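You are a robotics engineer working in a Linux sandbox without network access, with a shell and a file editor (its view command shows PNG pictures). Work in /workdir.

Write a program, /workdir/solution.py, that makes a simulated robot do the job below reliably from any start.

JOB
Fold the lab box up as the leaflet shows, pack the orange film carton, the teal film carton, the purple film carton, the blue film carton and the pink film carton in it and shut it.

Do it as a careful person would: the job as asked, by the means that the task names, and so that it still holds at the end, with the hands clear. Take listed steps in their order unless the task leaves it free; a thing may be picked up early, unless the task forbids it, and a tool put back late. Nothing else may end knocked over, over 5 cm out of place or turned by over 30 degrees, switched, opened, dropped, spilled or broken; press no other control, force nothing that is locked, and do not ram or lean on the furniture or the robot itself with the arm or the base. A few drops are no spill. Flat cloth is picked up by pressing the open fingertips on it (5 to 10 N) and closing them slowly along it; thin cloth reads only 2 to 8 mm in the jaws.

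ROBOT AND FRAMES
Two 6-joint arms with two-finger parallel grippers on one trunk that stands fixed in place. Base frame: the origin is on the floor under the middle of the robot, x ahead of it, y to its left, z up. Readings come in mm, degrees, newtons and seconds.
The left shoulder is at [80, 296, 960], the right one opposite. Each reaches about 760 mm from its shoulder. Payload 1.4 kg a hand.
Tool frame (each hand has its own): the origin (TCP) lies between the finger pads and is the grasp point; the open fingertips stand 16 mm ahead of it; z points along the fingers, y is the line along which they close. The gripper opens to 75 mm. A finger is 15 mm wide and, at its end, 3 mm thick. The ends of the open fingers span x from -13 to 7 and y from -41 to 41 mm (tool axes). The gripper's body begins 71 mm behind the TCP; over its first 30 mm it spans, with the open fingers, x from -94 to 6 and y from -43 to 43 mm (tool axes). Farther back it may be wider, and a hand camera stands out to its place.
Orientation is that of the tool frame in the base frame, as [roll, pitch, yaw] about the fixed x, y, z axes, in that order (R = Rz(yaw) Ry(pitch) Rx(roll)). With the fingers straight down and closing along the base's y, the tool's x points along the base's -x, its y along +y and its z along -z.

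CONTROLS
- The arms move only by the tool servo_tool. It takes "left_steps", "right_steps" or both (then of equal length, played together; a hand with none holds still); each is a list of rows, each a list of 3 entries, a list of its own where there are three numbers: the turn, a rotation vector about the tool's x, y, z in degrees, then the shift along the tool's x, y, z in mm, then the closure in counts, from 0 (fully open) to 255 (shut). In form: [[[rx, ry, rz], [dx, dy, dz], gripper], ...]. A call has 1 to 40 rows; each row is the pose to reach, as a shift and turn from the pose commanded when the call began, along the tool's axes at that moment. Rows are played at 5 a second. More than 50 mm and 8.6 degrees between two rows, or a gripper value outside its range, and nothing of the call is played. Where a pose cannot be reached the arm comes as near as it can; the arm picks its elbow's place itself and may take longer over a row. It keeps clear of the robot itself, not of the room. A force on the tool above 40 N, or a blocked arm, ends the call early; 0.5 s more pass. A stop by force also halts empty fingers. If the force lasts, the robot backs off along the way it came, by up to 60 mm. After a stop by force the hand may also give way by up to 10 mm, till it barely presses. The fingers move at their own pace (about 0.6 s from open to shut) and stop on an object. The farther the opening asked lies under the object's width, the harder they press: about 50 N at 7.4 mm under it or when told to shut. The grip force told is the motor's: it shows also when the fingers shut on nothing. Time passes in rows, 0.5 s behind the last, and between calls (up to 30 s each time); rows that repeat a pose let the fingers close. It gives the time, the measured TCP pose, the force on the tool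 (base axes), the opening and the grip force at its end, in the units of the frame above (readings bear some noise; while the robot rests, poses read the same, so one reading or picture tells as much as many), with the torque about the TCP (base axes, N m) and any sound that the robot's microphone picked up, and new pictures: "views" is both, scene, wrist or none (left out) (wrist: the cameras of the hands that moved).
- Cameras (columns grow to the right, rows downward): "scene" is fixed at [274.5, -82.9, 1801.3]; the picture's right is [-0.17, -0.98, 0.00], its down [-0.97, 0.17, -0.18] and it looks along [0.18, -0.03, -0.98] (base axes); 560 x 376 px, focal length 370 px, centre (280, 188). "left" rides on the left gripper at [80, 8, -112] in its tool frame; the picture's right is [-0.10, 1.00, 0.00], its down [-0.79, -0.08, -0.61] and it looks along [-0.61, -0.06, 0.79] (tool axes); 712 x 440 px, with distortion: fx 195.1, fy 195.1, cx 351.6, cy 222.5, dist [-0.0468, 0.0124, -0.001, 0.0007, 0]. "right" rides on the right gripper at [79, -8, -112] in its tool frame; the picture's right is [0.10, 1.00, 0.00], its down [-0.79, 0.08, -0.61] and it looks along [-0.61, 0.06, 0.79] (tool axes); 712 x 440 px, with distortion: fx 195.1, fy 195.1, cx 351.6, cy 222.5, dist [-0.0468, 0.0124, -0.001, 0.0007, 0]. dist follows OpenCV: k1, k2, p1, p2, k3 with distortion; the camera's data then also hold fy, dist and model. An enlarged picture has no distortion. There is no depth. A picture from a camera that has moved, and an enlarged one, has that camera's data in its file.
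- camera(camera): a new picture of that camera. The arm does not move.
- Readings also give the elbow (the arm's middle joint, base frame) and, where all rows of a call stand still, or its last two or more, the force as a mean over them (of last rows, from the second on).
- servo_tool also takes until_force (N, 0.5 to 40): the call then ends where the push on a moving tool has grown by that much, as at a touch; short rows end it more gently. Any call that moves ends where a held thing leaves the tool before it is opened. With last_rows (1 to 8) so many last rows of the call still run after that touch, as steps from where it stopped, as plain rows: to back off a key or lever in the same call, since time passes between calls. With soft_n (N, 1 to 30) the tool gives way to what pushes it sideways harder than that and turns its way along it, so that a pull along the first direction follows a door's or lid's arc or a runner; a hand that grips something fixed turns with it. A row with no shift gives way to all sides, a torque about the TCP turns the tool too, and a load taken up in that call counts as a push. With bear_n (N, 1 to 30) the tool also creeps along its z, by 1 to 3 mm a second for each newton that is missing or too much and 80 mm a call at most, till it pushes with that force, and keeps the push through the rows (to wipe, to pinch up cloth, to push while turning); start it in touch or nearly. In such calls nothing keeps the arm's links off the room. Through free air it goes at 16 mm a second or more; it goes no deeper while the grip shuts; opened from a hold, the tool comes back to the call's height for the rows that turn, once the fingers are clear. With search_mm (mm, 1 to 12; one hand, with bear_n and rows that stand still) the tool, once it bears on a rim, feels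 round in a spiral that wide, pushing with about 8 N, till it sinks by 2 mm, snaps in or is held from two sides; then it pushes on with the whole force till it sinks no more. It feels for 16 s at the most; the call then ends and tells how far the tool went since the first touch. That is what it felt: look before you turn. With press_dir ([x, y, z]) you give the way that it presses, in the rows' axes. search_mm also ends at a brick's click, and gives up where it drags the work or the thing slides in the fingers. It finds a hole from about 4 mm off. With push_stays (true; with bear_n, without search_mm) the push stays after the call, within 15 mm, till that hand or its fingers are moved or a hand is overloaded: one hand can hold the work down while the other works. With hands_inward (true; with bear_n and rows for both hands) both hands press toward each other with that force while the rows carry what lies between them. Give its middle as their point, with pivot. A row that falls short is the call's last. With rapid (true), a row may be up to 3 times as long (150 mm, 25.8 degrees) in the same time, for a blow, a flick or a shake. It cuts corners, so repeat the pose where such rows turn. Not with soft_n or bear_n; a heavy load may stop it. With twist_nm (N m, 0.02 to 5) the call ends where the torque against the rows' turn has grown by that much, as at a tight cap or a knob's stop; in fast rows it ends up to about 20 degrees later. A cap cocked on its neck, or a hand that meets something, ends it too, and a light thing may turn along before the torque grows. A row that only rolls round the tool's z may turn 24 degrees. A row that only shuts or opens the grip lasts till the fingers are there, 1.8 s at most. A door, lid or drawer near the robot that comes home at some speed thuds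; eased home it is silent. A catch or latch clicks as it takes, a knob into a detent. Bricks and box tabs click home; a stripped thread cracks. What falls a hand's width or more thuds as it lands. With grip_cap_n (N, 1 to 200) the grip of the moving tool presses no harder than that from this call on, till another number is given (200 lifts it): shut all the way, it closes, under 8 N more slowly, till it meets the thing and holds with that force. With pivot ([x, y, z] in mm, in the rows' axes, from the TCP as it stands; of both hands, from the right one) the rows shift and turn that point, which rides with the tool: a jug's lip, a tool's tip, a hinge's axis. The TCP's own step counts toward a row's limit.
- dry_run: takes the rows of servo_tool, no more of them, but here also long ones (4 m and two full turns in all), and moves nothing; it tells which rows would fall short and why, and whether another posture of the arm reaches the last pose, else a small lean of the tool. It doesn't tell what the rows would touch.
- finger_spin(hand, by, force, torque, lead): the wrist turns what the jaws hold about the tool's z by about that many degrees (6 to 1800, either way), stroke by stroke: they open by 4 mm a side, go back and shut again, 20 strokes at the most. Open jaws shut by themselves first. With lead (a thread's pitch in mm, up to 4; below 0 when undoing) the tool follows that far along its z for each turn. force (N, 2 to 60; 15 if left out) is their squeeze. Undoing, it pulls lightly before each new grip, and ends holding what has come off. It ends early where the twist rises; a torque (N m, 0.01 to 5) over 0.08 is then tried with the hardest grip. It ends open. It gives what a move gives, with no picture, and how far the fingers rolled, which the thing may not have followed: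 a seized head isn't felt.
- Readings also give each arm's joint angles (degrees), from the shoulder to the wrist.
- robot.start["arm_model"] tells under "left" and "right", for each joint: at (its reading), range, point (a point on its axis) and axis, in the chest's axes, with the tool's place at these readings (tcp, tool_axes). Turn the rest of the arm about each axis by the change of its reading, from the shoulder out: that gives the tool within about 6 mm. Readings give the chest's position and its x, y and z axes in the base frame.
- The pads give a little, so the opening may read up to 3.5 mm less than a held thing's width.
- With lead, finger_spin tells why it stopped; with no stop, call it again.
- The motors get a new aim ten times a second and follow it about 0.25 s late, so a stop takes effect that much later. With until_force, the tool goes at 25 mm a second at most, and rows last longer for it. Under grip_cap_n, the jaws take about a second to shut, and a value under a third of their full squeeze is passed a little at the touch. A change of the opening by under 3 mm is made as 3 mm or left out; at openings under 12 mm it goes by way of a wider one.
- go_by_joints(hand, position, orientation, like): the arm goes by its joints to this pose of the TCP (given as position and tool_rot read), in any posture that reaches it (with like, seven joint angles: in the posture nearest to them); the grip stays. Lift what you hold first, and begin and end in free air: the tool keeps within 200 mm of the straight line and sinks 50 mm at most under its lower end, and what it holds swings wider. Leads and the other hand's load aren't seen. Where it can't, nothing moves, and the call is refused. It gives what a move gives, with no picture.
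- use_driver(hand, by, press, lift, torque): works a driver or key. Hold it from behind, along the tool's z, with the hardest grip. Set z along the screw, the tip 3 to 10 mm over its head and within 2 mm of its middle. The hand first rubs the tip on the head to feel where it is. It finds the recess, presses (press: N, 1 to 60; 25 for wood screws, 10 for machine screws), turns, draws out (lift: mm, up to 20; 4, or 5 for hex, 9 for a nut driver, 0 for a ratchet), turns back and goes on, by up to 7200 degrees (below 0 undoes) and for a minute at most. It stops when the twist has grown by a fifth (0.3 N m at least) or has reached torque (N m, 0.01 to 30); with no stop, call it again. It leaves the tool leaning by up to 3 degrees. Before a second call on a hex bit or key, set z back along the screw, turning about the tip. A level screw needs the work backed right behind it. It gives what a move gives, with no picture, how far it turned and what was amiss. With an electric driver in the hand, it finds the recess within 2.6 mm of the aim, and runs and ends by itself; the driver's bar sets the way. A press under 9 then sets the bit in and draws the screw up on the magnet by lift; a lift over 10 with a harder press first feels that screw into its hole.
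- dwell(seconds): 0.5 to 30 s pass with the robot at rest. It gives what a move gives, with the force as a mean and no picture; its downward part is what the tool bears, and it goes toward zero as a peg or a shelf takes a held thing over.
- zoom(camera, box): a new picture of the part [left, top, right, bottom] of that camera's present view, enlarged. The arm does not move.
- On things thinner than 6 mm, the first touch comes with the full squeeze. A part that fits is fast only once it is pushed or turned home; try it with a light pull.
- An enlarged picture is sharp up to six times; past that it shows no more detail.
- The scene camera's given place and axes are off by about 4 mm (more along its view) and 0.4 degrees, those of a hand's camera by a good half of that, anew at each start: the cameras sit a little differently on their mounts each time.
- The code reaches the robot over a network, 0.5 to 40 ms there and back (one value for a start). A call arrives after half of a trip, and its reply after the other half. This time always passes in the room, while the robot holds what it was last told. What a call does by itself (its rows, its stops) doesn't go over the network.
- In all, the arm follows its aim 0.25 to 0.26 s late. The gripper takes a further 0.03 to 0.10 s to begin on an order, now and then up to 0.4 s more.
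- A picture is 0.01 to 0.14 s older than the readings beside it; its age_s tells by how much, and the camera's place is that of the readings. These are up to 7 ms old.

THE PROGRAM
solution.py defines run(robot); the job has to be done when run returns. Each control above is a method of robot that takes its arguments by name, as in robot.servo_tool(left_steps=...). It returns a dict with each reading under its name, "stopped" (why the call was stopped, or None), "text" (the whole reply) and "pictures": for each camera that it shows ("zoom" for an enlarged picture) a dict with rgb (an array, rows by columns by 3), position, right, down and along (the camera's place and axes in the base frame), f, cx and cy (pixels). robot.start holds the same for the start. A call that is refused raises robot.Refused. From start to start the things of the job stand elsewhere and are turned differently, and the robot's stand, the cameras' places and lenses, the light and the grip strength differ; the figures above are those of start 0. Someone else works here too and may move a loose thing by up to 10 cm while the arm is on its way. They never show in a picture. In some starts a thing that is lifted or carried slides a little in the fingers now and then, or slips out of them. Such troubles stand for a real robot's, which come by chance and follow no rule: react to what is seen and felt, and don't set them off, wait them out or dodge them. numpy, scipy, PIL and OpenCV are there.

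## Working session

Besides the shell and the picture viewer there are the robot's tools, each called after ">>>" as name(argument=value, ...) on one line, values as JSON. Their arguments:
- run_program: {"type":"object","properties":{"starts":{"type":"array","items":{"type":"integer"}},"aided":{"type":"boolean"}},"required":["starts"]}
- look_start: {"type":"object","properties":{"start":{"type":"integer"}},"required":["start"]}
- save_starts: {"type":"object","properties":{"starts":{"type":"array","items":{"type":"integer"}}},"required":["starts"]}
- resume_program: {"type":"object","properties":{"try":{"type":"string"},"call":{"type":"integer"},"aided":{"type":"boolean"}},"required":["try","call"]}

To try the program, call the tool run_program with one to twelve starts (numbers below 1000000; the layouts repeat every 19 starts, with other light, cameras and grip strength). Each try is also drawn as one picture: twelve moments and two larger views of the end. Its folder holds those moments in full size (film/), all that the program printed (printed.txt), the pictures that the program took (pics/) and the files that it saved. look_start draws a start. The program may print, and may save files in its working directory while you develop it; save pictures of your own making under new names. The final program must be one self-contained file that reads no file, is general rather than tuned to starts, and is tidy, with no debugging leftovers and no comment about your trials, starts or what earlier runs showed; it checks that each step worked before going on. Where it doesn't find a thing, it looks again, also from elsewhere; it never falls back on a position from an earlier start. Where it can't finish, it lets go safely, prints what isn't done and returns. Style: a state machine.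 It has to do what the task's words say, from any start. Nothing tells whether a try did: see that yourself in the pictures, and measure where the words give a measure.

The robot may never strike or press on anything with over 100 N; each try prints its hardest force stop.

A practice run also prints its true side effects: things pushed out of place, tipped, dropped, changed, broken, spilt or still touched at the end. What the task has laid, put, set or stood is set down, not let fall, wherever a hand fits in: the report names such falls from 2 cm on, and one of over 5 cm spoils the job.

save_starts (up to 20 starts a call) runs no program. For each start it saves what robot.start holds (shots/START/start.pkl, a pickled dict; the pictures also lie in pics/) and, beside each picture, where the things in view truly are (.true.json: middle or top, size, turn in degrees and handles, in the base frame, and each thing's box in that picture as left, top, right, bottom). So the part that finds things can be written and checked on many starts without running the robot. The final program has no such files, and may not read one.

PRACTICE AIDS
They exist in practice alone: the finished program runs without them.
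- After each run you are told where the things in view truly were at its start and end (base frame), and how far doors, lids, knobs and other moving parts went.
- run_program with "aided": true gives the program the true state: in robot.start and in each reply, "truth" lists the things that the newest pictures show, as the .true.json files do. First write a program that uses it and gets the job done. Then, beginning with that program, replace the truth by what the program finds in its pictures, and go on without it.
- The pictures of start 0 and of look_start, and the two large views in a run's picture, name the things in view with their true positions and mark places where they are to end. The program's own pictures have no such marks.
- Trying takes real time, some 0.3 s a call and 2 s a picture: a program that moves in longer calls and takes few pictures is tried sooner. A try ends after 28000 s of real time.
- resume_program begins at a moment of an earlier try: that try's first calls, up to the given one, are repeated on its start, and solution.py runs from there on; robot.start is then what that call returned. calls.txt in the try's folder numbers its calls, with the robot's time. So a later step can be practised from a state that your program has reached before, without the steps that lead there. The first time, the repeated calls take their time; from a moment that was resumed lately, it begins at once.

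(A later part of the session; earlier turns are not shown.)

>>> run_program(starts=[11,12,14,15,17,18,19,1], aided=true)

```text
start 11: the program ran to its end; ended at 2153 s after 1027 calls; force stops 0; side effects: none; picture: runs/114_start11/film.png
truly, at the start (base frame, mm): lab box middle [339.0, 134.0, 741.0], turned 163.0 degrees; orange film carton middle [676.0, 296.0, 754.0], turned -43.0 degrees; lab box inside top [338.0, 132.0, 743.0], turned 163.0 degrees; teal film carton middle [559.0, 257.0, 754.0], turned -35.0 degrees; purple film carton middle [563.0, 90.0, 754.0], turned 139.0 degrees; blue film carton middle [486.0, -100.0, 758.0], turned -145.0 degrees; pink film carton middle [454.0, -192.0, 758.0], turned 140.0 degrees; lab box lid middle [281.0, -54.0, 741.0], turned to 0.0 degrees (shut 90.0, open 0.0); lab box right lid wing middle [189.0, -28.0, 741.0], turned to 0.0 degrees (shut 90.0, open 0.0); lab box lid flap middle [254.0, -140.0, 741.0], turned to 0.0 degrees (shut 90.0, open 0.0); lab box back wall middle [309.0, 38.0, 741.0], turned to -0.0 degrees (shut 90.0, open 0.0); lab box left lid wing middle [371.0, -84.0, 741.0], turned to 0.0 degrees (shut 90.0, open 0.0); lab box right back ear middle [208.0, 69.0, 741.0], turned to 0.0 degrees (shut 90.0, open 0.0); lab box left back ear middle [410.0, 7.0, 741.0], turned to 0.0 degrees (shut 90.0, open 0.0); lab box right side middle [238.0, 165.0, 741.0], turned to -0.0 degrees (shut 90.0, open 0.0); lab box right front ear middle [268.0, 263.0, 741.0], turned to -0.0 degrees (shut 90.0, open 0.0)
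truly, at the end (base frame, mm): lab box middle [349.0, 23.0, 741.0], turned -177.0 degrees; lab box inside top [350.0, 21.0, 743.0], turned -177.0 degrees; lab box wall top middle [346.0, 96.0, 789.0], turned to 93.3 degrees (shut 90.0, open 0.0); lab box front wall middle [346.0, 100.0, 766.0], turned to 89.4 degrees (shut 90.0, open 0.0); lab box inner wall middle [346.0, 92.0, 765.0], turned to 85.8 degrees (shut 90.0, open 0.0); lab box back wall middle [353.0, -55.0, 766.0], turned to 87.5 degrees (shut 90.0, open 0.0); blue-dotted cap middle [410.0, 525.0, 746.0], turned 90.0 degrees; lab box left back ear middle [408.0, -48.0, 766.0], turned to 89.4 degrees (shut 90.0, open 0.0); lab box lid middle [350.0, 16.0, 786.0], turned to 95.1 degrees (shut 90.0, open 0.0); lab box right side middle [268.0, 19.0, 766.0], turned to 89.7 degrees (shut 90.0, open 0.0); lab box right lid wing middle [273.0, 14.0, 768.0], turned to 89.9 degrees (shut 90.0, open 0.0); lab box left side middle [431.0, 27.0, 766.0], turned to 89.7 degrees (shut 90.0, open 0.0)
truly, parts that move: lab box lid turns from 90 (shut) to 0 (open) degrees: 0 at the start, -20.5 to 95.1 on the way, 95.1 at the end; lab box right lid wing turns from 90 (shut) to 0 (open) degrees: 0 at the start, 0 to 165.2 on the way, 89.9 at the end; lab box lid flap turns from 90 (shut) to 0 (open) degrees: 0 at the start, 0 to 106.2 on the way, 84.6 at the end; lab box back wall turns from 90 (shut) to 0 (open) degrees: -0 at the start, -1.2 to 90.5 on the way, 87.5 at the end; lab box left lid wing turns from 90 (shut) to 0 (open) degrees: 0 at the start, 0 to 146.7 on the way, 87.8 at the end; lab box right back ear turns from 90 (shut) to 0 (open) degrees: 0 at the start, -27.6 to 151.6 on the way, 89.4 at the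 end; lab box left back ear turns from 90 (shut) to 0 (open) degrees: 0 at the start, -44.6 to 143.8 on the way, 89.4 at the end; lab box right side turns from 90 (shut) to 0 (open) degrees: -0 at the start, -0 to 146 on the way, 89.7 at the end
The box is folded, packed and shut.

start 12: the program ran to its end; ended at 2003 s after 951 calls; force stops 0; side effects: none; picture: runs/114_start12/film.png
truly, at the start (base frame, mm): lab box middle [414.0, -13.0, 741.0], turned 174.0 degrees; orange film carton middle [643.0, 248.0, 754.0], turned 26.0 degrees; lab box inside top [414.0, -14.0, 743.0], turned 174.0 degrees; teal film carton middle [616.0, -1.0, 754.0], turned 43.0 degrees; purple film carton middle [565.0, 201.0, 754.0], turned -82.0 degrees; blue film carton middle [587.0, 91.0, 758.0], turned -44.0 degrees; pink film carton middle [645.0, -114.0, 758.0], turned -165.0 degrees; lab box right back ear middle [298.0, -100.0, 741.0], turned to 0.0 degrees (shut 90.0, open 0.0); lab box right lid wing middle [297.0, -200.0, 741.0], turned to 0.0 degrees (shut 90.0, open 0.0); lab box back wall middle [403.0, -113.0, 741.0], turned to -0.0 degrees (shut 90.0, open 0.0); lab box right front ear middle [321.0, 101.0, 741.0], turned to -0.0 degrees (shut 90.0, open 0.0); lab box inner wall middle [431.0, 142.0, 741.0], turned to 0.0 degrees (shut 90.0, open 0.0); lab box lid middle [392.0, -208.0, 741.0], turned to 0.0 degrees (shut 90.0, open 0.0); lab box wall top middle [428.0, 115.0, 741.0], turned to -0.0 degrees (shut 90.0, open 0.0); lab box right side middle [309.0, -1.0, 741.0], turned to 0.0 degrees (shut 90.0, open 0.0); lab box front wall middle [425.0, 88.0, 741.0], turned to -0.0 degrees (shut 90.0, open 0.0)
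truly, at the end (base frame, mm): lab box middle [342.0, 27.0, 741.0], turned -180.0 degrees; lab box inside top [342.0, 25.0, 743.0], turned -180.0 degrees; lab box wall top middle [342.0, 100.0, 790.0], turned to 89.8 degrees (shut 90.0, open 0.0); lab box front wall middle [342.0, 103.0, 766.0], turned to 89.4 degrees (shut 90.0, open 0.0); lab box right front ear middle [289.0, 100.0, 766.0], turned to 89.6 degrees (shut 90.0, open 0.0); lab box inner wall middle [342.0, 96.0, 766.0], turned to 89.4 degrees (shut 90.0, open 0.0); yellow-dotted cap middle [415.0, 475.0, 746.0], turned 90.0 degrees; green-dotted cap middle [320.0, 535.0, 746.0], turned 90.0 degrees; lab box back wall middle [343.0, -51.0, 766.0], turned to 87.5 degrees (shut 90.0, open 0.0); lab box left back ear middle [397.0, -47.0, 766.0], turned to 89.4 degrees (shut 90.0, open 0.0); lab box lid middle [342.0, 19.0, 786.0], turned to 95.1 degrees (shut 90.0, open 0.0); blue-dotted cap middle [510.0, 475.0, 746.0], turned 90.0 degrees; lab box right side middle [261.0, 26.0, 766.0], turned to 89.7 degrees (shut 90.0, open 0.0); lab box right lid wing middle [265.0, 21.0, 768.0], turned to 89.3 degrees (shut 90.0, open 0.0); lab box left side middle [424.0, 27.0, 766.0], turned to 89.7 degrees (shut 90.0, open 0.0); white-taped lens middle [515.0, 565.0, 776.0], turned -95.0 degrees
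truly, parts that move: lab box right back ear turns from 90 (shut) to 0 (open) degrees: 0 at the start, -26.1 to 143.5 on the way, 89.4 at the end; lab box right lid wing turns from 90 (shut) to 0 (open) degrees: 0 at the start, 0 to 153.6 on the way, 89.3 at the end; lab box back wall turns from 90 (shut) to 0 (open) degrees: -0 at the start, -0.2 to 90.5 on the way, 87.5 at the end; lab box right front ear turns from 90 (shut) to 0 (open) degrees: -0 at the start, -26.1 to 144.3 on the way, 89.6 at the end; lab box inner wall turns from 90 (shut) to 0 (open) degrees: 0 at the start, 0 to 137.6 on the way, 89.4 at the end; lab box lid turns from 90 (shut) to 0 (open) degrees: 0 at the start, -19 to 95.1 on the way, 95.1 at the end; lab box wall top turns from 90 (shut) to 0 (open) degrees: -0 at the start, -0.3 to 91.2 on the way, 89.8 at the end; lab box right side turns from 90 (shut) to 0 (open) degrees: 0 at the start, 0 to 145.5 on the way, 89.7 at the end
The box is folded, packed and shut.

start 14: the program ran to its end; ended at 1930 s after 879 calls; force stops 0; side effects: none; picture: runs/114_start14/film.png
truly, at the start (base frame, mm): lab box middle [308.0, 26.0, 741.0], turned 161.0 degrees; orange film carton middle [526.0, 178.0, 754.0], turned 161.0 degrees; lab box inside top [307.0, 24.0, 743.0], turned 161.0 degrees; teal film carton middle [524.0, -42.0, 754.0], turned -97.0 degrees; purple film carton middle [462.0, 332.0, 754.0], turned 165.0 degrees; blue film carton middle [510.0, -135.0, 758.0], turned 142.0 degrees; pink film carton middle [598.0, -271.0, 758.0], turned 32.0 degrees; lab box inner wall middle [357.0, 173.0, 741.0], turned to 0.0 degrees (shut 90.0, open 0.0); lab box wall top middle [349.0, 147.0, 741.0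], turned to -0.0 degrees (shut 90.0, open 0.0); lab box front wall middle [340.0, 122.0, 741.0], turned to -0.0 degrees (shut 90.0, open 0.0); lab box left front ear middle [441.0, 89.0, 741.0], turned to -0.0 degrees (shut 90.0, open 0.0); lab box right front ear middle [241.0, 157.0, 741.0], turned to -0.0 degrees (shut 90.0, open 0.0); lab box left side middle [408.0, -8.0, 741.0], turned to -0.0 degrees (shut 90.0, open 0.0); lab box right side middle [208.0, 60.0, 741.0], turned to 0.0 degrees (shut 90.0, open 0.0); lab box back wall middle [276.0, -69.0, 741.0], turned to -0.0 degrees (shut 90.0, open 0.0); lab box lid flap middle [216.0, -246.0, 741.0], turned to 0.0 degrees (shut 90.0, open 0.0)
truly, at the end (base frame, mm): lab box middle [345.0, 24.0, 741.0], turned 180.0 degrees; lab box inside top [345.0, 22.0, 743.0], turned 180.0 degrees; lab box wall top middle [345.0, 98.0, 789.0], turned to 92.4 degrees (shut 90.0, open 0.0); yellow-dotted cap middle [315.0, 475.0, 746.0], turned 90.0 degrees; lab box front wall middle [345.0, 101.0, 766.0], turned to 89.4 degrees (shut 90.0, open 0.0); lab box right front ear middle [293.0, 98.0, 766.0], turned to 89.6 degrees (shut 90.0, open 0.0); blue-dotted cap middle [410.0, 475.0, 746.0], turned 90.0 degrees; lab box inner wall middle [345.0, 94.0, 766.0], turned to 86.8 degrees (shut 90.0, open 0.0); lab box back wall middle [345.0, -54.0, 766.0], turned to 87.5 degrees (shut 90.0, open 0.0); green-taped lens middle [315.0, 565.0, 773.0], turned -105.0 degrees; lab box left back ear middle [400.0, -50.0, 766.0], turned to 89.4 degrees (shut 90.0, open 0.0); green-dotted cap middle [220.0, 535.0, 746.0], turned 90.0 degrees; white-taped lens middle [415.0, 565.0, 776.0], turned -95.0 degrees; lab box lid middle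 [345.0, 17.0, 786.0], turned to 95.1 degrees (shut 90.0, open 0.0); lab box right side middle [264.0, 24.0, 766.0], turned to 89.7 degrees (shut 90.0, open 0.0); lab box right lid wing middle [268.0, 19.0, 768.0], turned to 89.5 degrees (shut 90.0, open 0.0)
truly, parts that move: lab box inner wall turns from 90 (shut) to 0 (open) degrees: 0 at the start, 0 to 110.5 on the way, 86.8 at the end; lab box wall top turns from 90 (shut) to 0 (open) degrees: -0 at the start, -0 to 97.9 on the way, 92.4 at the end; lab box front wall turns from 90 (shut) to 0 (open) degrees: -0 at the start, -0.1 to 90.6 on the way, 89.4 at the end; lab box left front ear turns from 90 (shut) to 0 (open) degrees: -0 at the start, -31.9 to 140.7 on the way, 89.6 at the end; lab box right front ear turns from 90 (shut) to 0 (open) degrees: -0 at the start, -23.8 to 144.7 on the way, 89.6 at the end; lab box left side turns from 90 (shut) to 0 (open) degrees: -0 at the start, -0 to 147.6 on the way, 89.7 at the end; lab box right side turns from 90 (shut) to 0 (open) degrees: 0 at the start, 0 to 144.7 on the way, 89.7 at the end; lab box back wall turns from 90 (shut) to 0 (open) degrees: -0 at the start, -0.1 to 90.5 on the way, 87.5 at the end
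The box is folded, packed and shut.

start 15: the program ran to its end; ended at 1891 s after 861 calls; force stops 0; side effects: none; picture: runs/114_start15/film.png
truly, at the start (base frame, mm): lab box middle [301.0, 6.0, 741.0], turned -167.0 degrees; orange film carton middle [490.0, 275.0, 754.0], turned -97.0 degrees; lab box inside top [301.0, 5.0, 743.0], turned -167.0 degrees; teal film carton middle [542.0, 130.0, 754.0], turned -90.0 degrees; purple film carton middle [508.0, -42.0, 754.0], turned -28.0 degrees; blue film carton middle [536.0, -143.0, 758.0], turned -37.0 degrees; pink film carton middle [593.0, -268.0, 758.0], turned 38.0 degrees; lab box lid middle [345.0, -185.0, 741.0], turned to 0.0 degrees (shut 90.0, open 0.0); lab box right lid wing middle [252.0, -209.0, 741.0], turned to 0.0 degrees (shut 90.0, open 0.0); lab box back wall middle [323.0, -92.0, 741.0], turned to -0.0 degrees (shut 90.0, open 0.0); lab box right back ear middle [220.0, -115.0, 741.0], turned to 0.0 degrees (shut 90.0, open 0.0); lab box inner wall middle [266.0, 158.0, 741.0], turned to 0.0 degrees (shut 90.0, open 0.0); lab box wall top middle [272.0, 131.0, 741.0], turned to -0.0 degrees (shut 90.0, open 0.0); lab box front wall middle [278.0, 105.0, 741.0], turned to -0.0 degrees (shut 90.0, open 0.0); lab box left front ear middle [381.0, 130.0, 741.0], turned to -0.0 degrees (shut 90.0, open 0.0); lab box lid flap middle [365.0, -273.0, 741.0], turned to 0.0 degrees (shut 90.0, open 0.0)
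truly, at the end (base frame, mm): lab box middle [349.0, 23.0, 741.0], turned -178.0 degrees; lab box inside top [349.0, 21.0, 743.0], turned -178.0 degrees; lab box wall top middle [346.0, 96.0, 790.0], turned to 85.3 degrees (shut 90.0, open 0.0); yellow-dotted cap middle [315.0, 475.0, 746.0], turned 90.0 degrees; lab box front wall middle [346.0, 100.0, 766.0], turned to 89.4 degrees (shut 90.0, open 0.0); lab box inner wall middle [347.0, 93.0, 766.0], turned to 93.8 degrees (shut 90.0, open 0.0); blue-dotted cap middle [410.0, 475.0, 746.0], turned 90.0 degrees; lab box lid flap middle [347.0, 88.0, 763.0], turned to 84.6 degrees (shut 90.0, open 0.0); lab box back wall middle [352.0, -55.0, 766.0], turned to 87.5 degrees (shut 90.0, open 0.0); green-taped lens middle [315.0, 565.0, 773.0], turned -105.0 degrees; lab box left back ear middle [406.0, -49.0, 766.0], turned to 89.5 degrees (shut 90.0, open 0.0); green-dotted cap middle [220.0, 535.0, 746.0], turned 90.0 degrees; white-taped lens middle [415.0, 565.0, 776.0], turned -95.0 degrees; lab box lid middle [349.0, 16.0, 786.0], turned to 95.1 degrees (shut 90.0, open 0.0); lab box right side middle [267.0, 20.0, 766.0], turned to 89.7 degrees (shut 90.0, open 0.0); lab box right lid wing middle [272.0, 15.0, 768.0], turned to 89.6 degrees (shut 90.0, open 0.0)
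truly, parts that move: lab box lid turns from 90 (shut) to 0 (open) degrees: 0 at the start, -17 to 95.1 on the way, 95.1 at the end; lab box right lid wing turns from 90 (shut) to 0 (open) degrees: 0 at the start, 0 to 155.1 on the way, 89.6 at the end; lab box back wall turns from 90 (shut) to 0 (open) degrees: -0 at the start, -0.6 to 90.5 on the way, 87.5 at the end; lab box right back ear turns from 90 (shut) to 0 (open) degrees: 0 at the start, -26.9 to 149.4 on the way, 89.5 at the end; lab box inner wall turns from 90 (shut) to 0 (open) degrees: 0 at the start, 0 to 138.7 on the way, 93.8 at the end; lab box wall top turns from 90 (shut) to 0 (open) degrees: -0 at the start, -0.4 to 85.9 on the way, 85.3 at the end; lab box front wall turns from 90 (shut) to 0 (open) degrees: -0 at the start, -0.1 to 90.6 on the way, 89.4 at the end; lab box left front ear turns from 90 (shut) to 0 (open) degrees: -0 at the start, -27.9 to 140.1 on the way, 89.6 at the end
The box is folded, packed and shut.

start 17: the program ran to its end; ended at 2136 s after 1006 calls; force stops 0; side effects: none; picture: runs/114_start17/film.png
truly, at the start (base frame, mm): lab box middle [349.0, 66.0, 741.0], turned -173.0 degrees; orange film carton middle [577.0, 151.0, 754.0], turned -70.0 degrees; lab box inside top [349.0, 64.0, 743.0], turned -173.0 degrees; teal film carton middle [582.0, 30.0, 754.0], turned -98.0 degrees; purple film carton middle [520.0, 50.0, 754.0], turned -84.0 degrees; blue film carton middle [550.0, -120.0, 758.0], turned -85.0 degrees; pink film carton middle [518.0, -232.0, 758.0], turned 179.0 degrees; lab box front wall middle [337.0, 166.0, 741.0], turned to -0.0 degrees (shut 90.0, open 0.0); lab box wall top middle [333.0, 193.0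, 741.0], turned to -0.0 degrees (shut 90.0, open 0.0); lab box right front ear middle [232.0, 155.0, 741.0], turned to -0.0 degrees (shut 90.0, open 0.0); lab box right side middle [244.0, 53.0, 741.0], turned to -0.0 degrees (shut 90.0, open 0.0); lab box inner wall middle [330.0, 220.0, 741.0], turned to 0.0 degrees (shut 90.0, open 0.0); lab box left front ear middle [441.0, 181.0, 741.0], turned to -0.0 degrees (shut 90.0, open 0.0); lab box left side middle [454.0, 79.0, 741.0], turned to -0.0 degrees (shut 90.0, open 0.0); lab box back wall middle [362.0, -34.0, 741.0], turned to -0.0 degrees (shut 90.0, open 0.0); lab box right back ear middle [257.0, -46.0, 741.0], turned to 0.0 degrees (shut 90.0, open 0.0)
truly, at the end (base frame, mm): lab box middle [346.0, 27.0, 741.0], turned -180.0 degrees; lab box inside top [346.0, 26.0, 743.0], turned -180.0 degrees; lab box wall top middle [346.0, 101.0, 790.0], turned to 89.2 degrees (shut 90.0, open 0.0); yellow-dotted cap middle [315.0, 475.0, 746.0], turned 90.0 degrees; lab box front wall middle [345.0, 104.0, 766.0], turned to 89.4 degrees (shut 90.0, open 0.0); lab box right front ear middle [293.0, 100.0, 766.0], turned to 89.6 degrees (shut 90.0, open 0.0); lab box inner wall middle [346.0, 97.0, 766.0], turned to 89.9 degrees (shut 90.0, open 0.0); blue-dotted cap middle [410.0, 475.0, 746.0], turned 90.0 degrees; lab box back wall middle [346.0, -50.0, 766.0], turned to 87.5 degrees (shut 90.0, open 0.0); green-taped lens middle [315.0, 565.0, 773.0], turned -105.0 degrees; green-dotted cap middle [220.0, 535.0, 746.0], turned 90.0 degrees; lab box left back ear middle [401.0, -46.0, 766.0], turned to 89.5 degrees (shut 90.0, open 0.0); lab box lid middle [346.0, 20.0, 786.0], turned to 95.1 degrees (shut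 90.0, open 0.0); white-taped lens middle [415.0, 565.0, 776.0], turned -95.0 degrees; lab box right side middle [264.0, 27.0, 766.0], turned to 89.7 degrees (shut 90.0, open 0.0); lab box right lid wing middle [269.0, 22.0, 768.0], turned to 89.7 degrees (shut 90.0, open 0.0)
truly, parts that move: lab box front wall turns from 90 (shut) to 0 (open) degrees: -0 at the start, -0.1 to 90.5 on the way, 89.4 at the end; lab box wall top turns from 90 (shut) to 0 (open) degrees: -0 at the start, -0.3 to 90.7 on the way, 89.2 at the end; lab box right front ear turns from 90 (shut) to 0 (open) degrees: -0 at the start, -27.3 to 144.1 on the way, 89.6 at the end; lab box right side turns from 90 (shut) to 0 (open) degrees: -0 at the start, -0 to 145.9 on the way, 89.7 at the end; lab box inner wall turns from 90 (shut) to 0 (open) degrees: 0 at the start, 0 to 132.6 on the way, 89.9 at the end; lab box left front ear turns from 90 (shut) to 0 (open) degrees: -0 at the start, -35.4 to 143.3 on the way, 89.6 at the end; lab box left side turns from 90 (shut) to 0 (open) degrees: -0 at the start, -0 to 148.5 on the way, 89.7 at the end; lab box back wall turns from 90 (shut) to 0 (open) degrees: -0 at the start, -1 to 90.5 on the way, 87.5 at the end
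The box is folded, packed and shut.

start 18: the program ran to its end; ended at 1872 s after 851 calls; force stops 0; side effects: none; picture: runs/114_start18/film.png
truly, at the start (base frame, mm): lab box middle [350.0, -60.0, 741.0], turned 163.0 degrees; orange film carton middle [502.0, 275.0, 754.0], turned 11.0 degrees; lab box inside top [349.0, -62.0, 743.0], turned 163.0 degrees; teal film carton middle [492.0, 148.0, 754.0], turned -36.0 degrees; purple film carton middle [585.0, -269.0, 754.0], turned -175.0 degrees; blue film carton middle [547.0, -58.0, 758.0], turned -26.0 degrees; pink film carton middle [540.0, -157.0, 758.0], turned -168.0 degrees; lab box right front ear middle [278.0, 69.0, 741.0], turned to -0.0 degrees (shut 90.0, open 0.0); lab box inner wall middle [395.0, 88.0, 741.0], turned to 0.0 degrees (shut 90.0, open 0.0); lab box wall top middle [387.0, 63.0, 741.0], turned to -0.0 degrees (shut 90.0, open 0.0); lab box front wall middle [379.0, 36.0, 741.0], turned to -0.0 degrees (shut 90.0, open 0.0); lab box right side middle [249.0, -29.0, 741.0], turned to -0.0 degrees (shut 90.0, open 0.0); lab box left front ear middle [480.0, 7.0, 741.0], turned to -0.0 degrees (shut 90.0, open 0.0); lab box lid flap middle [267.0, -335.0, 741.0], turned to 0.0 degrees (shut 90.0, open 0.0); lab box left side middle [451.0, -91.0, 741.0], turned to 0.0 degrees (shut 90.0, open 0.0); lab box right back ear middle [220.0, -125.0, 741.0], turned to 0.0 degrees (shut 90.0, open 0.0)
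truly, at the end (base frame, mm): lab box middle [347.0, 26.0, 741.0], turned -179.0 degrees; lab box inside top [347.0, 25.0, 743.0], turned -179.0 degrees; lab box wall top middle [346.0, 100.0, 790.0], turned to 89.7 degrees (shut 90.0, open 0.0); lab box front wall middle [346.0, 103.0, 766.0], turned to 89.4 degrees (shut 90.0, open 0.0); lab box inner wall middle [346.0, 96.0, 766.0], turned to 89.4 degrees (shut 90.0, open 0.0); blue-dotted cap middle [410.0, 475.0, 746.0], turned 90.0 degrees; lab box lid flap middle [346.0, 92.0, 763.0], turned to 84.5 degrees (shut 90.0, open 0.0); lab box back wall middle [349.0, -51.0, 766.0], turned to 87.5 degrees (shut 90.0, open 0.0); lab box left back ear middle [403.0, -46.0, 766.0], turned to 89.4 degrees (shut 90.0, open 0.0); lab box lid middle [347.0, 19.0, 786.0], turned to 95.1 degrees (shut 90.0, open 0.0); lab box right side middle [266.0, 25.0, 766.0], turned to 89.7 degrees (shut 90.0, open 0.0); lab box right lid wing middle [270.0, 20.0, 768.0], turned to 89.8 degrees (shut 90.0, open 0.0); lab box left side middle [429.0, 28.0, 766.0], turned to 89.7 degrees (shut 90.0, open 0.0); white-dotted cap middle [500.0, 610.0, 746.0], turned 90.0 degrees
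truly, parts that move: lab box right front ear turns from 90 (shut) to 0 (open) degrees: -0 at the start, -26.4 to 145.5 on the way, 89.6 at the end; lab box inner wall turns from 90 (shut) to 0 (open) degrees: 0 at the start, 0 to 130.2 on the way, 89.4 at the end; lab box wall top turns from 90 (shut) to 0 (open) degrees: -0 at the start, -0.4 to 91.2 on the way, 89.7 at the end; lab box front wall turns from 90 (shut) to 0 (open) degrees: -0 at the start, -0.1 to 90.5 on the way, 89.4 at the end; lab box right side turns from 90 (shut) to 0 (open) degrees: -0 at the start, -0 to 145.6 on the way, 89.7 at the end; lab box left front ear turns from 90 (shut) to 0 (open) degrees: -0 at the start, -26.9 to 144.4 on the way, 89.6 at the end; lab box lid flap turns from 90 (shut) to 0 (open) degrees: 0 at the start, 0 to 111.3 on the way, 84.5 at the end; lab box left side turns from 90 (shut) to 0 (open) degrees: 0 at the start, 0 to 145.7 on the way, 89.7 at the end
The box is folded, packed and shut.

start 19: the program ran to its end; ended at 1953 s after 882 calls; force stops 0; side effects: none; picture: runs/114_start19/film.png
truly, at the start (base frame, mm): lab box middle [394.0, 88.0, 741.0], turned 159.0 degrees; orange film carton middle [564.0, 309.0, 754.0], turned -103.0 degrees; lab box inside top [393.0, 86.0, 743.0], turned 159.0 degrees; teal film carton middle [631.0, 189.0, 754.0], turned -91.0 degrees; purple film carton middle [604.0, 58.0, 754.0], turned 5.0 degrees; blue film carton middle [562.0, -58.0, 758.0], turned 20.0 degrees; pink film carton middle [727.0, -180.0, 758.0], turned 44.0 degrees; lab box lid middle [323.0, -95.0, 741.0], turned to -0.0 degrees (shut 90.0, open 0.0); lab box right front ear middle [333.0, 222.0, 741.0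], turned to -0.0 degrees (shut 90.0, open 0.0); lab box front wall middle [431.0, 182.0, 741.0], turned to -0.0 degrees (shut 90.0, open 0.0); lab box wall top middle [441.0, 207.0, 741.0], turned to -0.0 degrees (shut 90.0, open 0.0); lab box lid flap middle [290.0, -180.0, 741.0], turned to 0.0 degrees (shut 90.0, open 0.0); lab box inner wall middle [450.0, 232.0, 741.0], turned to 0.0 degrees (shut 90.0, open 0.0); lab box right lid wing middle [233.0, -63.0, 741.0], turned to 0.0 degrees (shut 90.0, open 0.0); lab box left lid wing middle [410.0, -132.0, 741.0], turned to 0.0 degrees (shut 90.0, open 0.0); lab box back wall middle [357.0, -6.0, 741.0], turned to -0.0 degrees (shut 90.0, open 0.0)
truly, at the end (base frame, mm): lab box middle [348.0, 28.0, 741.0], turned -179.0 degrees; lab box inside top [348.0, 26.0, 743.0], turned -179.0 degrees; lab box wall top middle [346.0, 102.0, 790.0], turned to 88.7 degrees (shut 90.0, open 0.0); lab box front wall middle [346.0, 105.0, 766.0], turned to 89.4 degrees (shut 90.0, open 0.0); lab box inner wall middle [346.0, 98.0, 766.0], turned to 90.4 degrees (shut 90.0, open 0.0); lab box back wall middle [350.0, -50.0, 766.0], turned to 87.6 degrees (shut 90.0, open 0.0); yellow-dotted cap middle [415.0, 525.0, 746.0], turned 90.0 degrees; lab box lid middle [348.0, 21.0, 786.0], turned to 95.1 degrees (shut 90.0, open 0.0); lab box left back ear middle [404.0, -44.0, 766.0], turned to 89.4 degrees (shut 90.0, open 0.0); lab box right side middle [266.0, 26.0, 766.0], turned to 89.7 degrees (shut 90.0, open 0.0); lab box right lid wing middle [271.0, 22.0, 768.0], turned to 90.1 degrees (shut 90.0, open 0.0); lab box left side middle [430.0, 30.0, 766.0], turned to 89.7 degrees (shut 90.0, open 0.0); lab box left lid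 wing middle [421.0, 25.0, 768.0], turned to 101.9 degrees (shut 90.0, open 0.0); green-dotted cap middle [320.0, 585.0, 746.0], turned 90.0 degrees; blue-dotted cap middle [510.0, 525.0, 746.0], turned 90.0 degrees; green-taped lens middle [415.0, 615.0, 773.0], turned -105.0 degrees
truly, parts that move: lab box lid turns from 90 (shut) to 0 (open) degrees: -0 at the start, -18.4 to 95.1 on the way, 95.1 at the end; lab box right front ear turns from 90 (shut) to 0 (open) degrees: -0 at the start, -27.9 to 145.6 on the way, 89.6 at the end; lab box front wall turns from 90 (shut) to 0 (open) degrees: -0 at the start, -0.1 to 90.6 on the way, 89.4 at the end; lab box wall top turns from 90 (shut) to 0 (open) degrees: -0 at the start, -0.7 to 90 on the way, 88.7 at the end; lab box lid flap turns from 90 (shut) to 0 (open) degrees: 0 at the start, 0 to 115.4 on the way, 84.6 at the end; lab box inner wall turns from 90 (shut) to 0 (open) degrees: 0 at the start, 0 to 130.6 on the way, 90.4 at the end; lab box right lid wing turns from 90 (shut) to 0 (open) degrees: 0 at the start, 0 to 155.3 on the way, 90.1 at the end; lab box left lid wing turns from 90 (shut) to 0 (open) degrees: 0 at the start, 0 to 170.4 on the way, 101.9 at the end
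The box is folded, packed and shut.

start 1: the program ran to its end; ended at 1926 s after 883 calls; force stops 0; side effects: none; picture: runs/114_start1/film.png
truly, at the start (base frame, mm): lab box middle [362.0, -31.0, 741.0], turned 170.0 degrees; orange film carton middle [397.0, 204.0, 754.0], turned -136.0 degrees; lab box inside top [362.0, -33.0, 743.0], turned 170.0 degrees; teal film carton middle [584.0, 69.0, 754.0], turned 102.0 degrees; purple film carton middle [585.0, -30.0, 754.0], turned -62.0 degrees; blue film carton middle [531.0, -116.0, 758.0], turned -18.0 degrees; pink film carton middle [530.0, -267.0, 758.0], turned 175.0 degrees; green-taped lens middle [365.0, 515.0, 773.0], turned -105.0 degrees; green-dotted cap middle [270.0, 485.0, 746.0], turned 90.0 degrees; yellow-dotted cap middle [365.0, 425.0, 746.0], turned 90.0 degrees; grey lens cup middle [270.0, 575.0, 750.0], turned 90.0 degrees; blue-taped lens middle [365.0, 610.0, 769.0], turned -80.0 degrees; white-taped lens middle [465.0, 515.0, 776.0], turned -95.0 degrees; lab box lid flap middle [313.0, -314.0, 741.0], turned to 0.0 degrees (shut 90.0, open 0.0); blue-dotted cap middle [460.0, 425.0, 746.0], turned 90.0 degrees; yellow-taped lens middle [465.0, 610.0, 763.0], turned -70.0 degrees
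truly, at the end (base frame, mm): lab box middle [347.0, 26.0, 741.0], turned -178.0 degrees; lab box inside top [347.0, 24.0, 743.0], turned -178.0 degrees; yellow-dotted cap middle [365.0, 425.0, 746.0], turned 90.0 degrees; lab box wall top middle [345.0, 99.0, 790.0], turned to 90.4 degrees (shut 90.0, open 0.0); lab box front wall middle [345.0, 102.0, 766.0], turned to 89.4 degrees (shut 90.0, open 0.0); blue-dotted cap middle [460.0, 425.0, 746.0], turned 90.0 degrees; green-dotted cap middle [270.0, 485.0, 746.0], turned 90.0 degrees; lab box inner wall middle [345.0, 95.0, 766.0], turned to 88.7 degrees (shut 90.0, open 0.0); green-taped lens middle [365.0, 515.0, 773.0], turned -105.0 degrees; lab box back wall middle [349.0, -52.0, 766.0], turned to 87.5 degrees (shut 90.0, open 0.0); white-taped lens middle [465.0, 515.0, 776.0], turned -95.0 degrees; lab box left back ear middle [404.0, -46.0, 766.0], turned to 89.4 degrees (shut 90.0, open 0.0); lab box lid middle [347.0, 19.0, 786.0], turned to 95.1 degrees (shut 90.0, open 0.0); lab box right side middle [266.0, 23.0, 766.0], turned to 89.7 degrees (shut 90.0, open 0.0); lab box right lid wing middle [270.0, 18.0, 768.0], turned to 89.8 degrees (shut 90.0, open 0.0); grey lens cup middle [270.0, 575.0, 750.0], turned 90.0 degrees
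truly, parts that move: lab box lid flap turns from 90 (shut) to 0 (open) degrees: 0 at the start, 0 to 111.6 on the way, 84.5 at the end; lab box inner wall turns from 90 (shut) to 0 (open) degrees: 0 at the start, 0 to 129.3 on the way, 88.7 at the end; lab box right front ear turns from 90 (shut) to 0 (open) degrees: -0 at the start, -27.9 to 146 on the way, 89.6 at the end; lab box wall top turns from 90 (shut) to 0 (open) degrees: -0 at the start, -0.3 to 92 on the way, 90.4 at the end; lab box lid turns from 90 (shut) to 0 (open) degrees: 0 at the start, -22.3 to 95.1 on the way, 95.1 at the end; lab box right lid wing turns from 90 (shut) to 0 (open) degrees: 0 at the start, 0 to 155.1 on the way, 89.8 at the end; lab box left lid wing turns from 90 (shut) to 0 (open) degrees: 0 at the start, 0 to 152.1 on the way, 90.1 at the end; lab box back wall turns from 90 (shut) to 0 (open) degrees: -0 at the start, -6.3 to 90.5 on the way, 87.5 at the end
The box is folded, packed and shut.
```

```bash
cd /workdir && ./sm 114; for s in 11 12 14 15 17 18 19 1; do tail -1 runs/114_start$s/log.txt; done; ./lg 114_start19 1300 crease_lid
```

```text
114_1 #clear@66 pickx5 #place@174 #sides@196 ~NS #ears@327 ~NSx2 #roll@395 click,click:clasp #square@450 #crease@479 #raise@684 #pack@725 pickx6 no #shut@846 #check@872 END@883 lid95 rim90
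114_11 #clear@66 pickx4 LEFT:pick TROUBLE@138( pick) pickx5 no drag LEFT:settle TROUBLE@257( settle) #place@284 #sides@307 #ears@465 #roll@525 click,click:clasp #square@593 #crease@614 #raise@831 #pack@872 pickx6 no #shut@992 #check@1016 END@1027 lid95 rim93
114_12 #clear@66 pickx6 putT no #place@180 #sides@203 #ears@334 #roll@394 click,click:clasp #square@458 #crease@479 #raise@687 #pack@728 pickx10 nox3 #shut@914 #check@940 END@951 lid95 rim90
114_14 #clear@66 pickx4 #place@150 #sides@172 #ears@303 #roll@363 LEFT:roll_front click,click:clasp #square@432 #crease@461 #raise@668 #pack@709 pickx6 no drag putT #shut@842 #check@868 END@879 lid95 rim92
114_15 #clear@66 pickx5 no #place@145 #sides@167 #ears@299 #roll@359 LEFT:clasp click,click:clasp #square@430 #crease@459 #raise@665 #pack@706 pickx6 no #shut@824 #check@850 END@861 lid95 rim85
114_17 #clear@66 pickx7 nox2 #place@185 #sides@196 #ears@327 #roll@387 LEFT:roll_front click,click:clasp #square@444 #crease@473 TROUBLE@619(the near wing does not come up lift) #raise@807 #pack@848 pickx5 #shut@969 #check@995 END@1006 lid95 rim89
114_18 #clear@66 pickx4 #place@148 #sides@171 #ears@303 #roll@363 click,click:clasp #square@418 #crease@447 #raise@655 #pack@696 pickx5 #shut@814 #check@840 END@851 lid95 rim90
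114_19 #clear@66 pickx4 drag #place@166 #sides@188 #ears@320 #roll@380 LEFT:roll_front click,click:clasp #square@439 #crease@468 #raise@682 #pack@723 pickx5 #shut@845 #check@871 END@882 lid95 rim89
END 1027 t=2152 lid 95 NW 90 flap 85 back 88 FW 88 NBE 89 FBE 89 NS 90 NFE 90 inner 86 rim 93 front 89 FFE 90 FS 90
END 951 t=2003 NBE 89 NW 89 back 88 NFE 90 inner 89 lid 95 rim 90 NS 90 front 89 flap 84 FW 91 FBE 89 FFE 90 FS 90
END 879 t=1930 inner 87 rim 92 front 89 FFE 90 NFE 90 FS 90 NS 90 back 88 flap 84 FW 90 lid 95 NBE 89 FBE 89 NW 90
END 861 t=1891 lid 95 NW 90 back 88 NBE 90 inner 94 rim 85 front 89 FFE 90 flap 85 FW 88 FBE 90 NS 90 FS 90 NFE 90
END 1006 t=2135 front 89 rim 89 NFE 90 NS 90 inner 90 FFE 90 FS 90 back 88 NBE 90 flap 85 NW 90 lid 95 FBE 90 FW 90
END 851 t=1871 NFE 90 inner 89 rim 90 front 89 NS 90 FFE 90 flap 84 FS 90 NBE 89 FW 88 lid 95 NW 90 back 88 FBE 89
END 882 t=1952 lid 95 NFE 90 front 89 rim 89 flap 85 inner 90 NW 90 FW 102 back 88 NBE 90 FBE 89 NS 90 FFE 90 FS 90
END 883 t=1925 flap 84 inner 89 NFE 90 rim 90 lid 95 NW 90 FW 90 back 88 front 89 NS 90 FFE 90 FS 90 NBE 89 FBE 89
== 114_start19
# crease_lid 468 . . . . . . >112 . >125 . >150 . .
TEXT 641 row 10 (right): LEFT crease_lid>lift>stroke . . >147 . >154 .
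# raise_back_wall 682 .
# pack 723 723 orange l c0 [566 312 77]; -> z4,-2 748 teal l c0 [268 416 -90]; -> z6,2 772 purple l c0 [352 404 -30]; -> z7,-1 797 blue r c0 [544 -160 -75]; -> z16,-6 822 pink r c15 [568 -232 15]; -> z15,-8
# shut 845 lid 59/59 flap 81/68; lid 64/65 flap 78/68;
# check_lid 871 . .
END 882 t=1952 lid 95 NFE 90 front 89 rim 89 flap 85 inner 90 NW 90 FW 102 back 88 NBE 90 FBE 89 NS 90 FFE 90 FS 90
```

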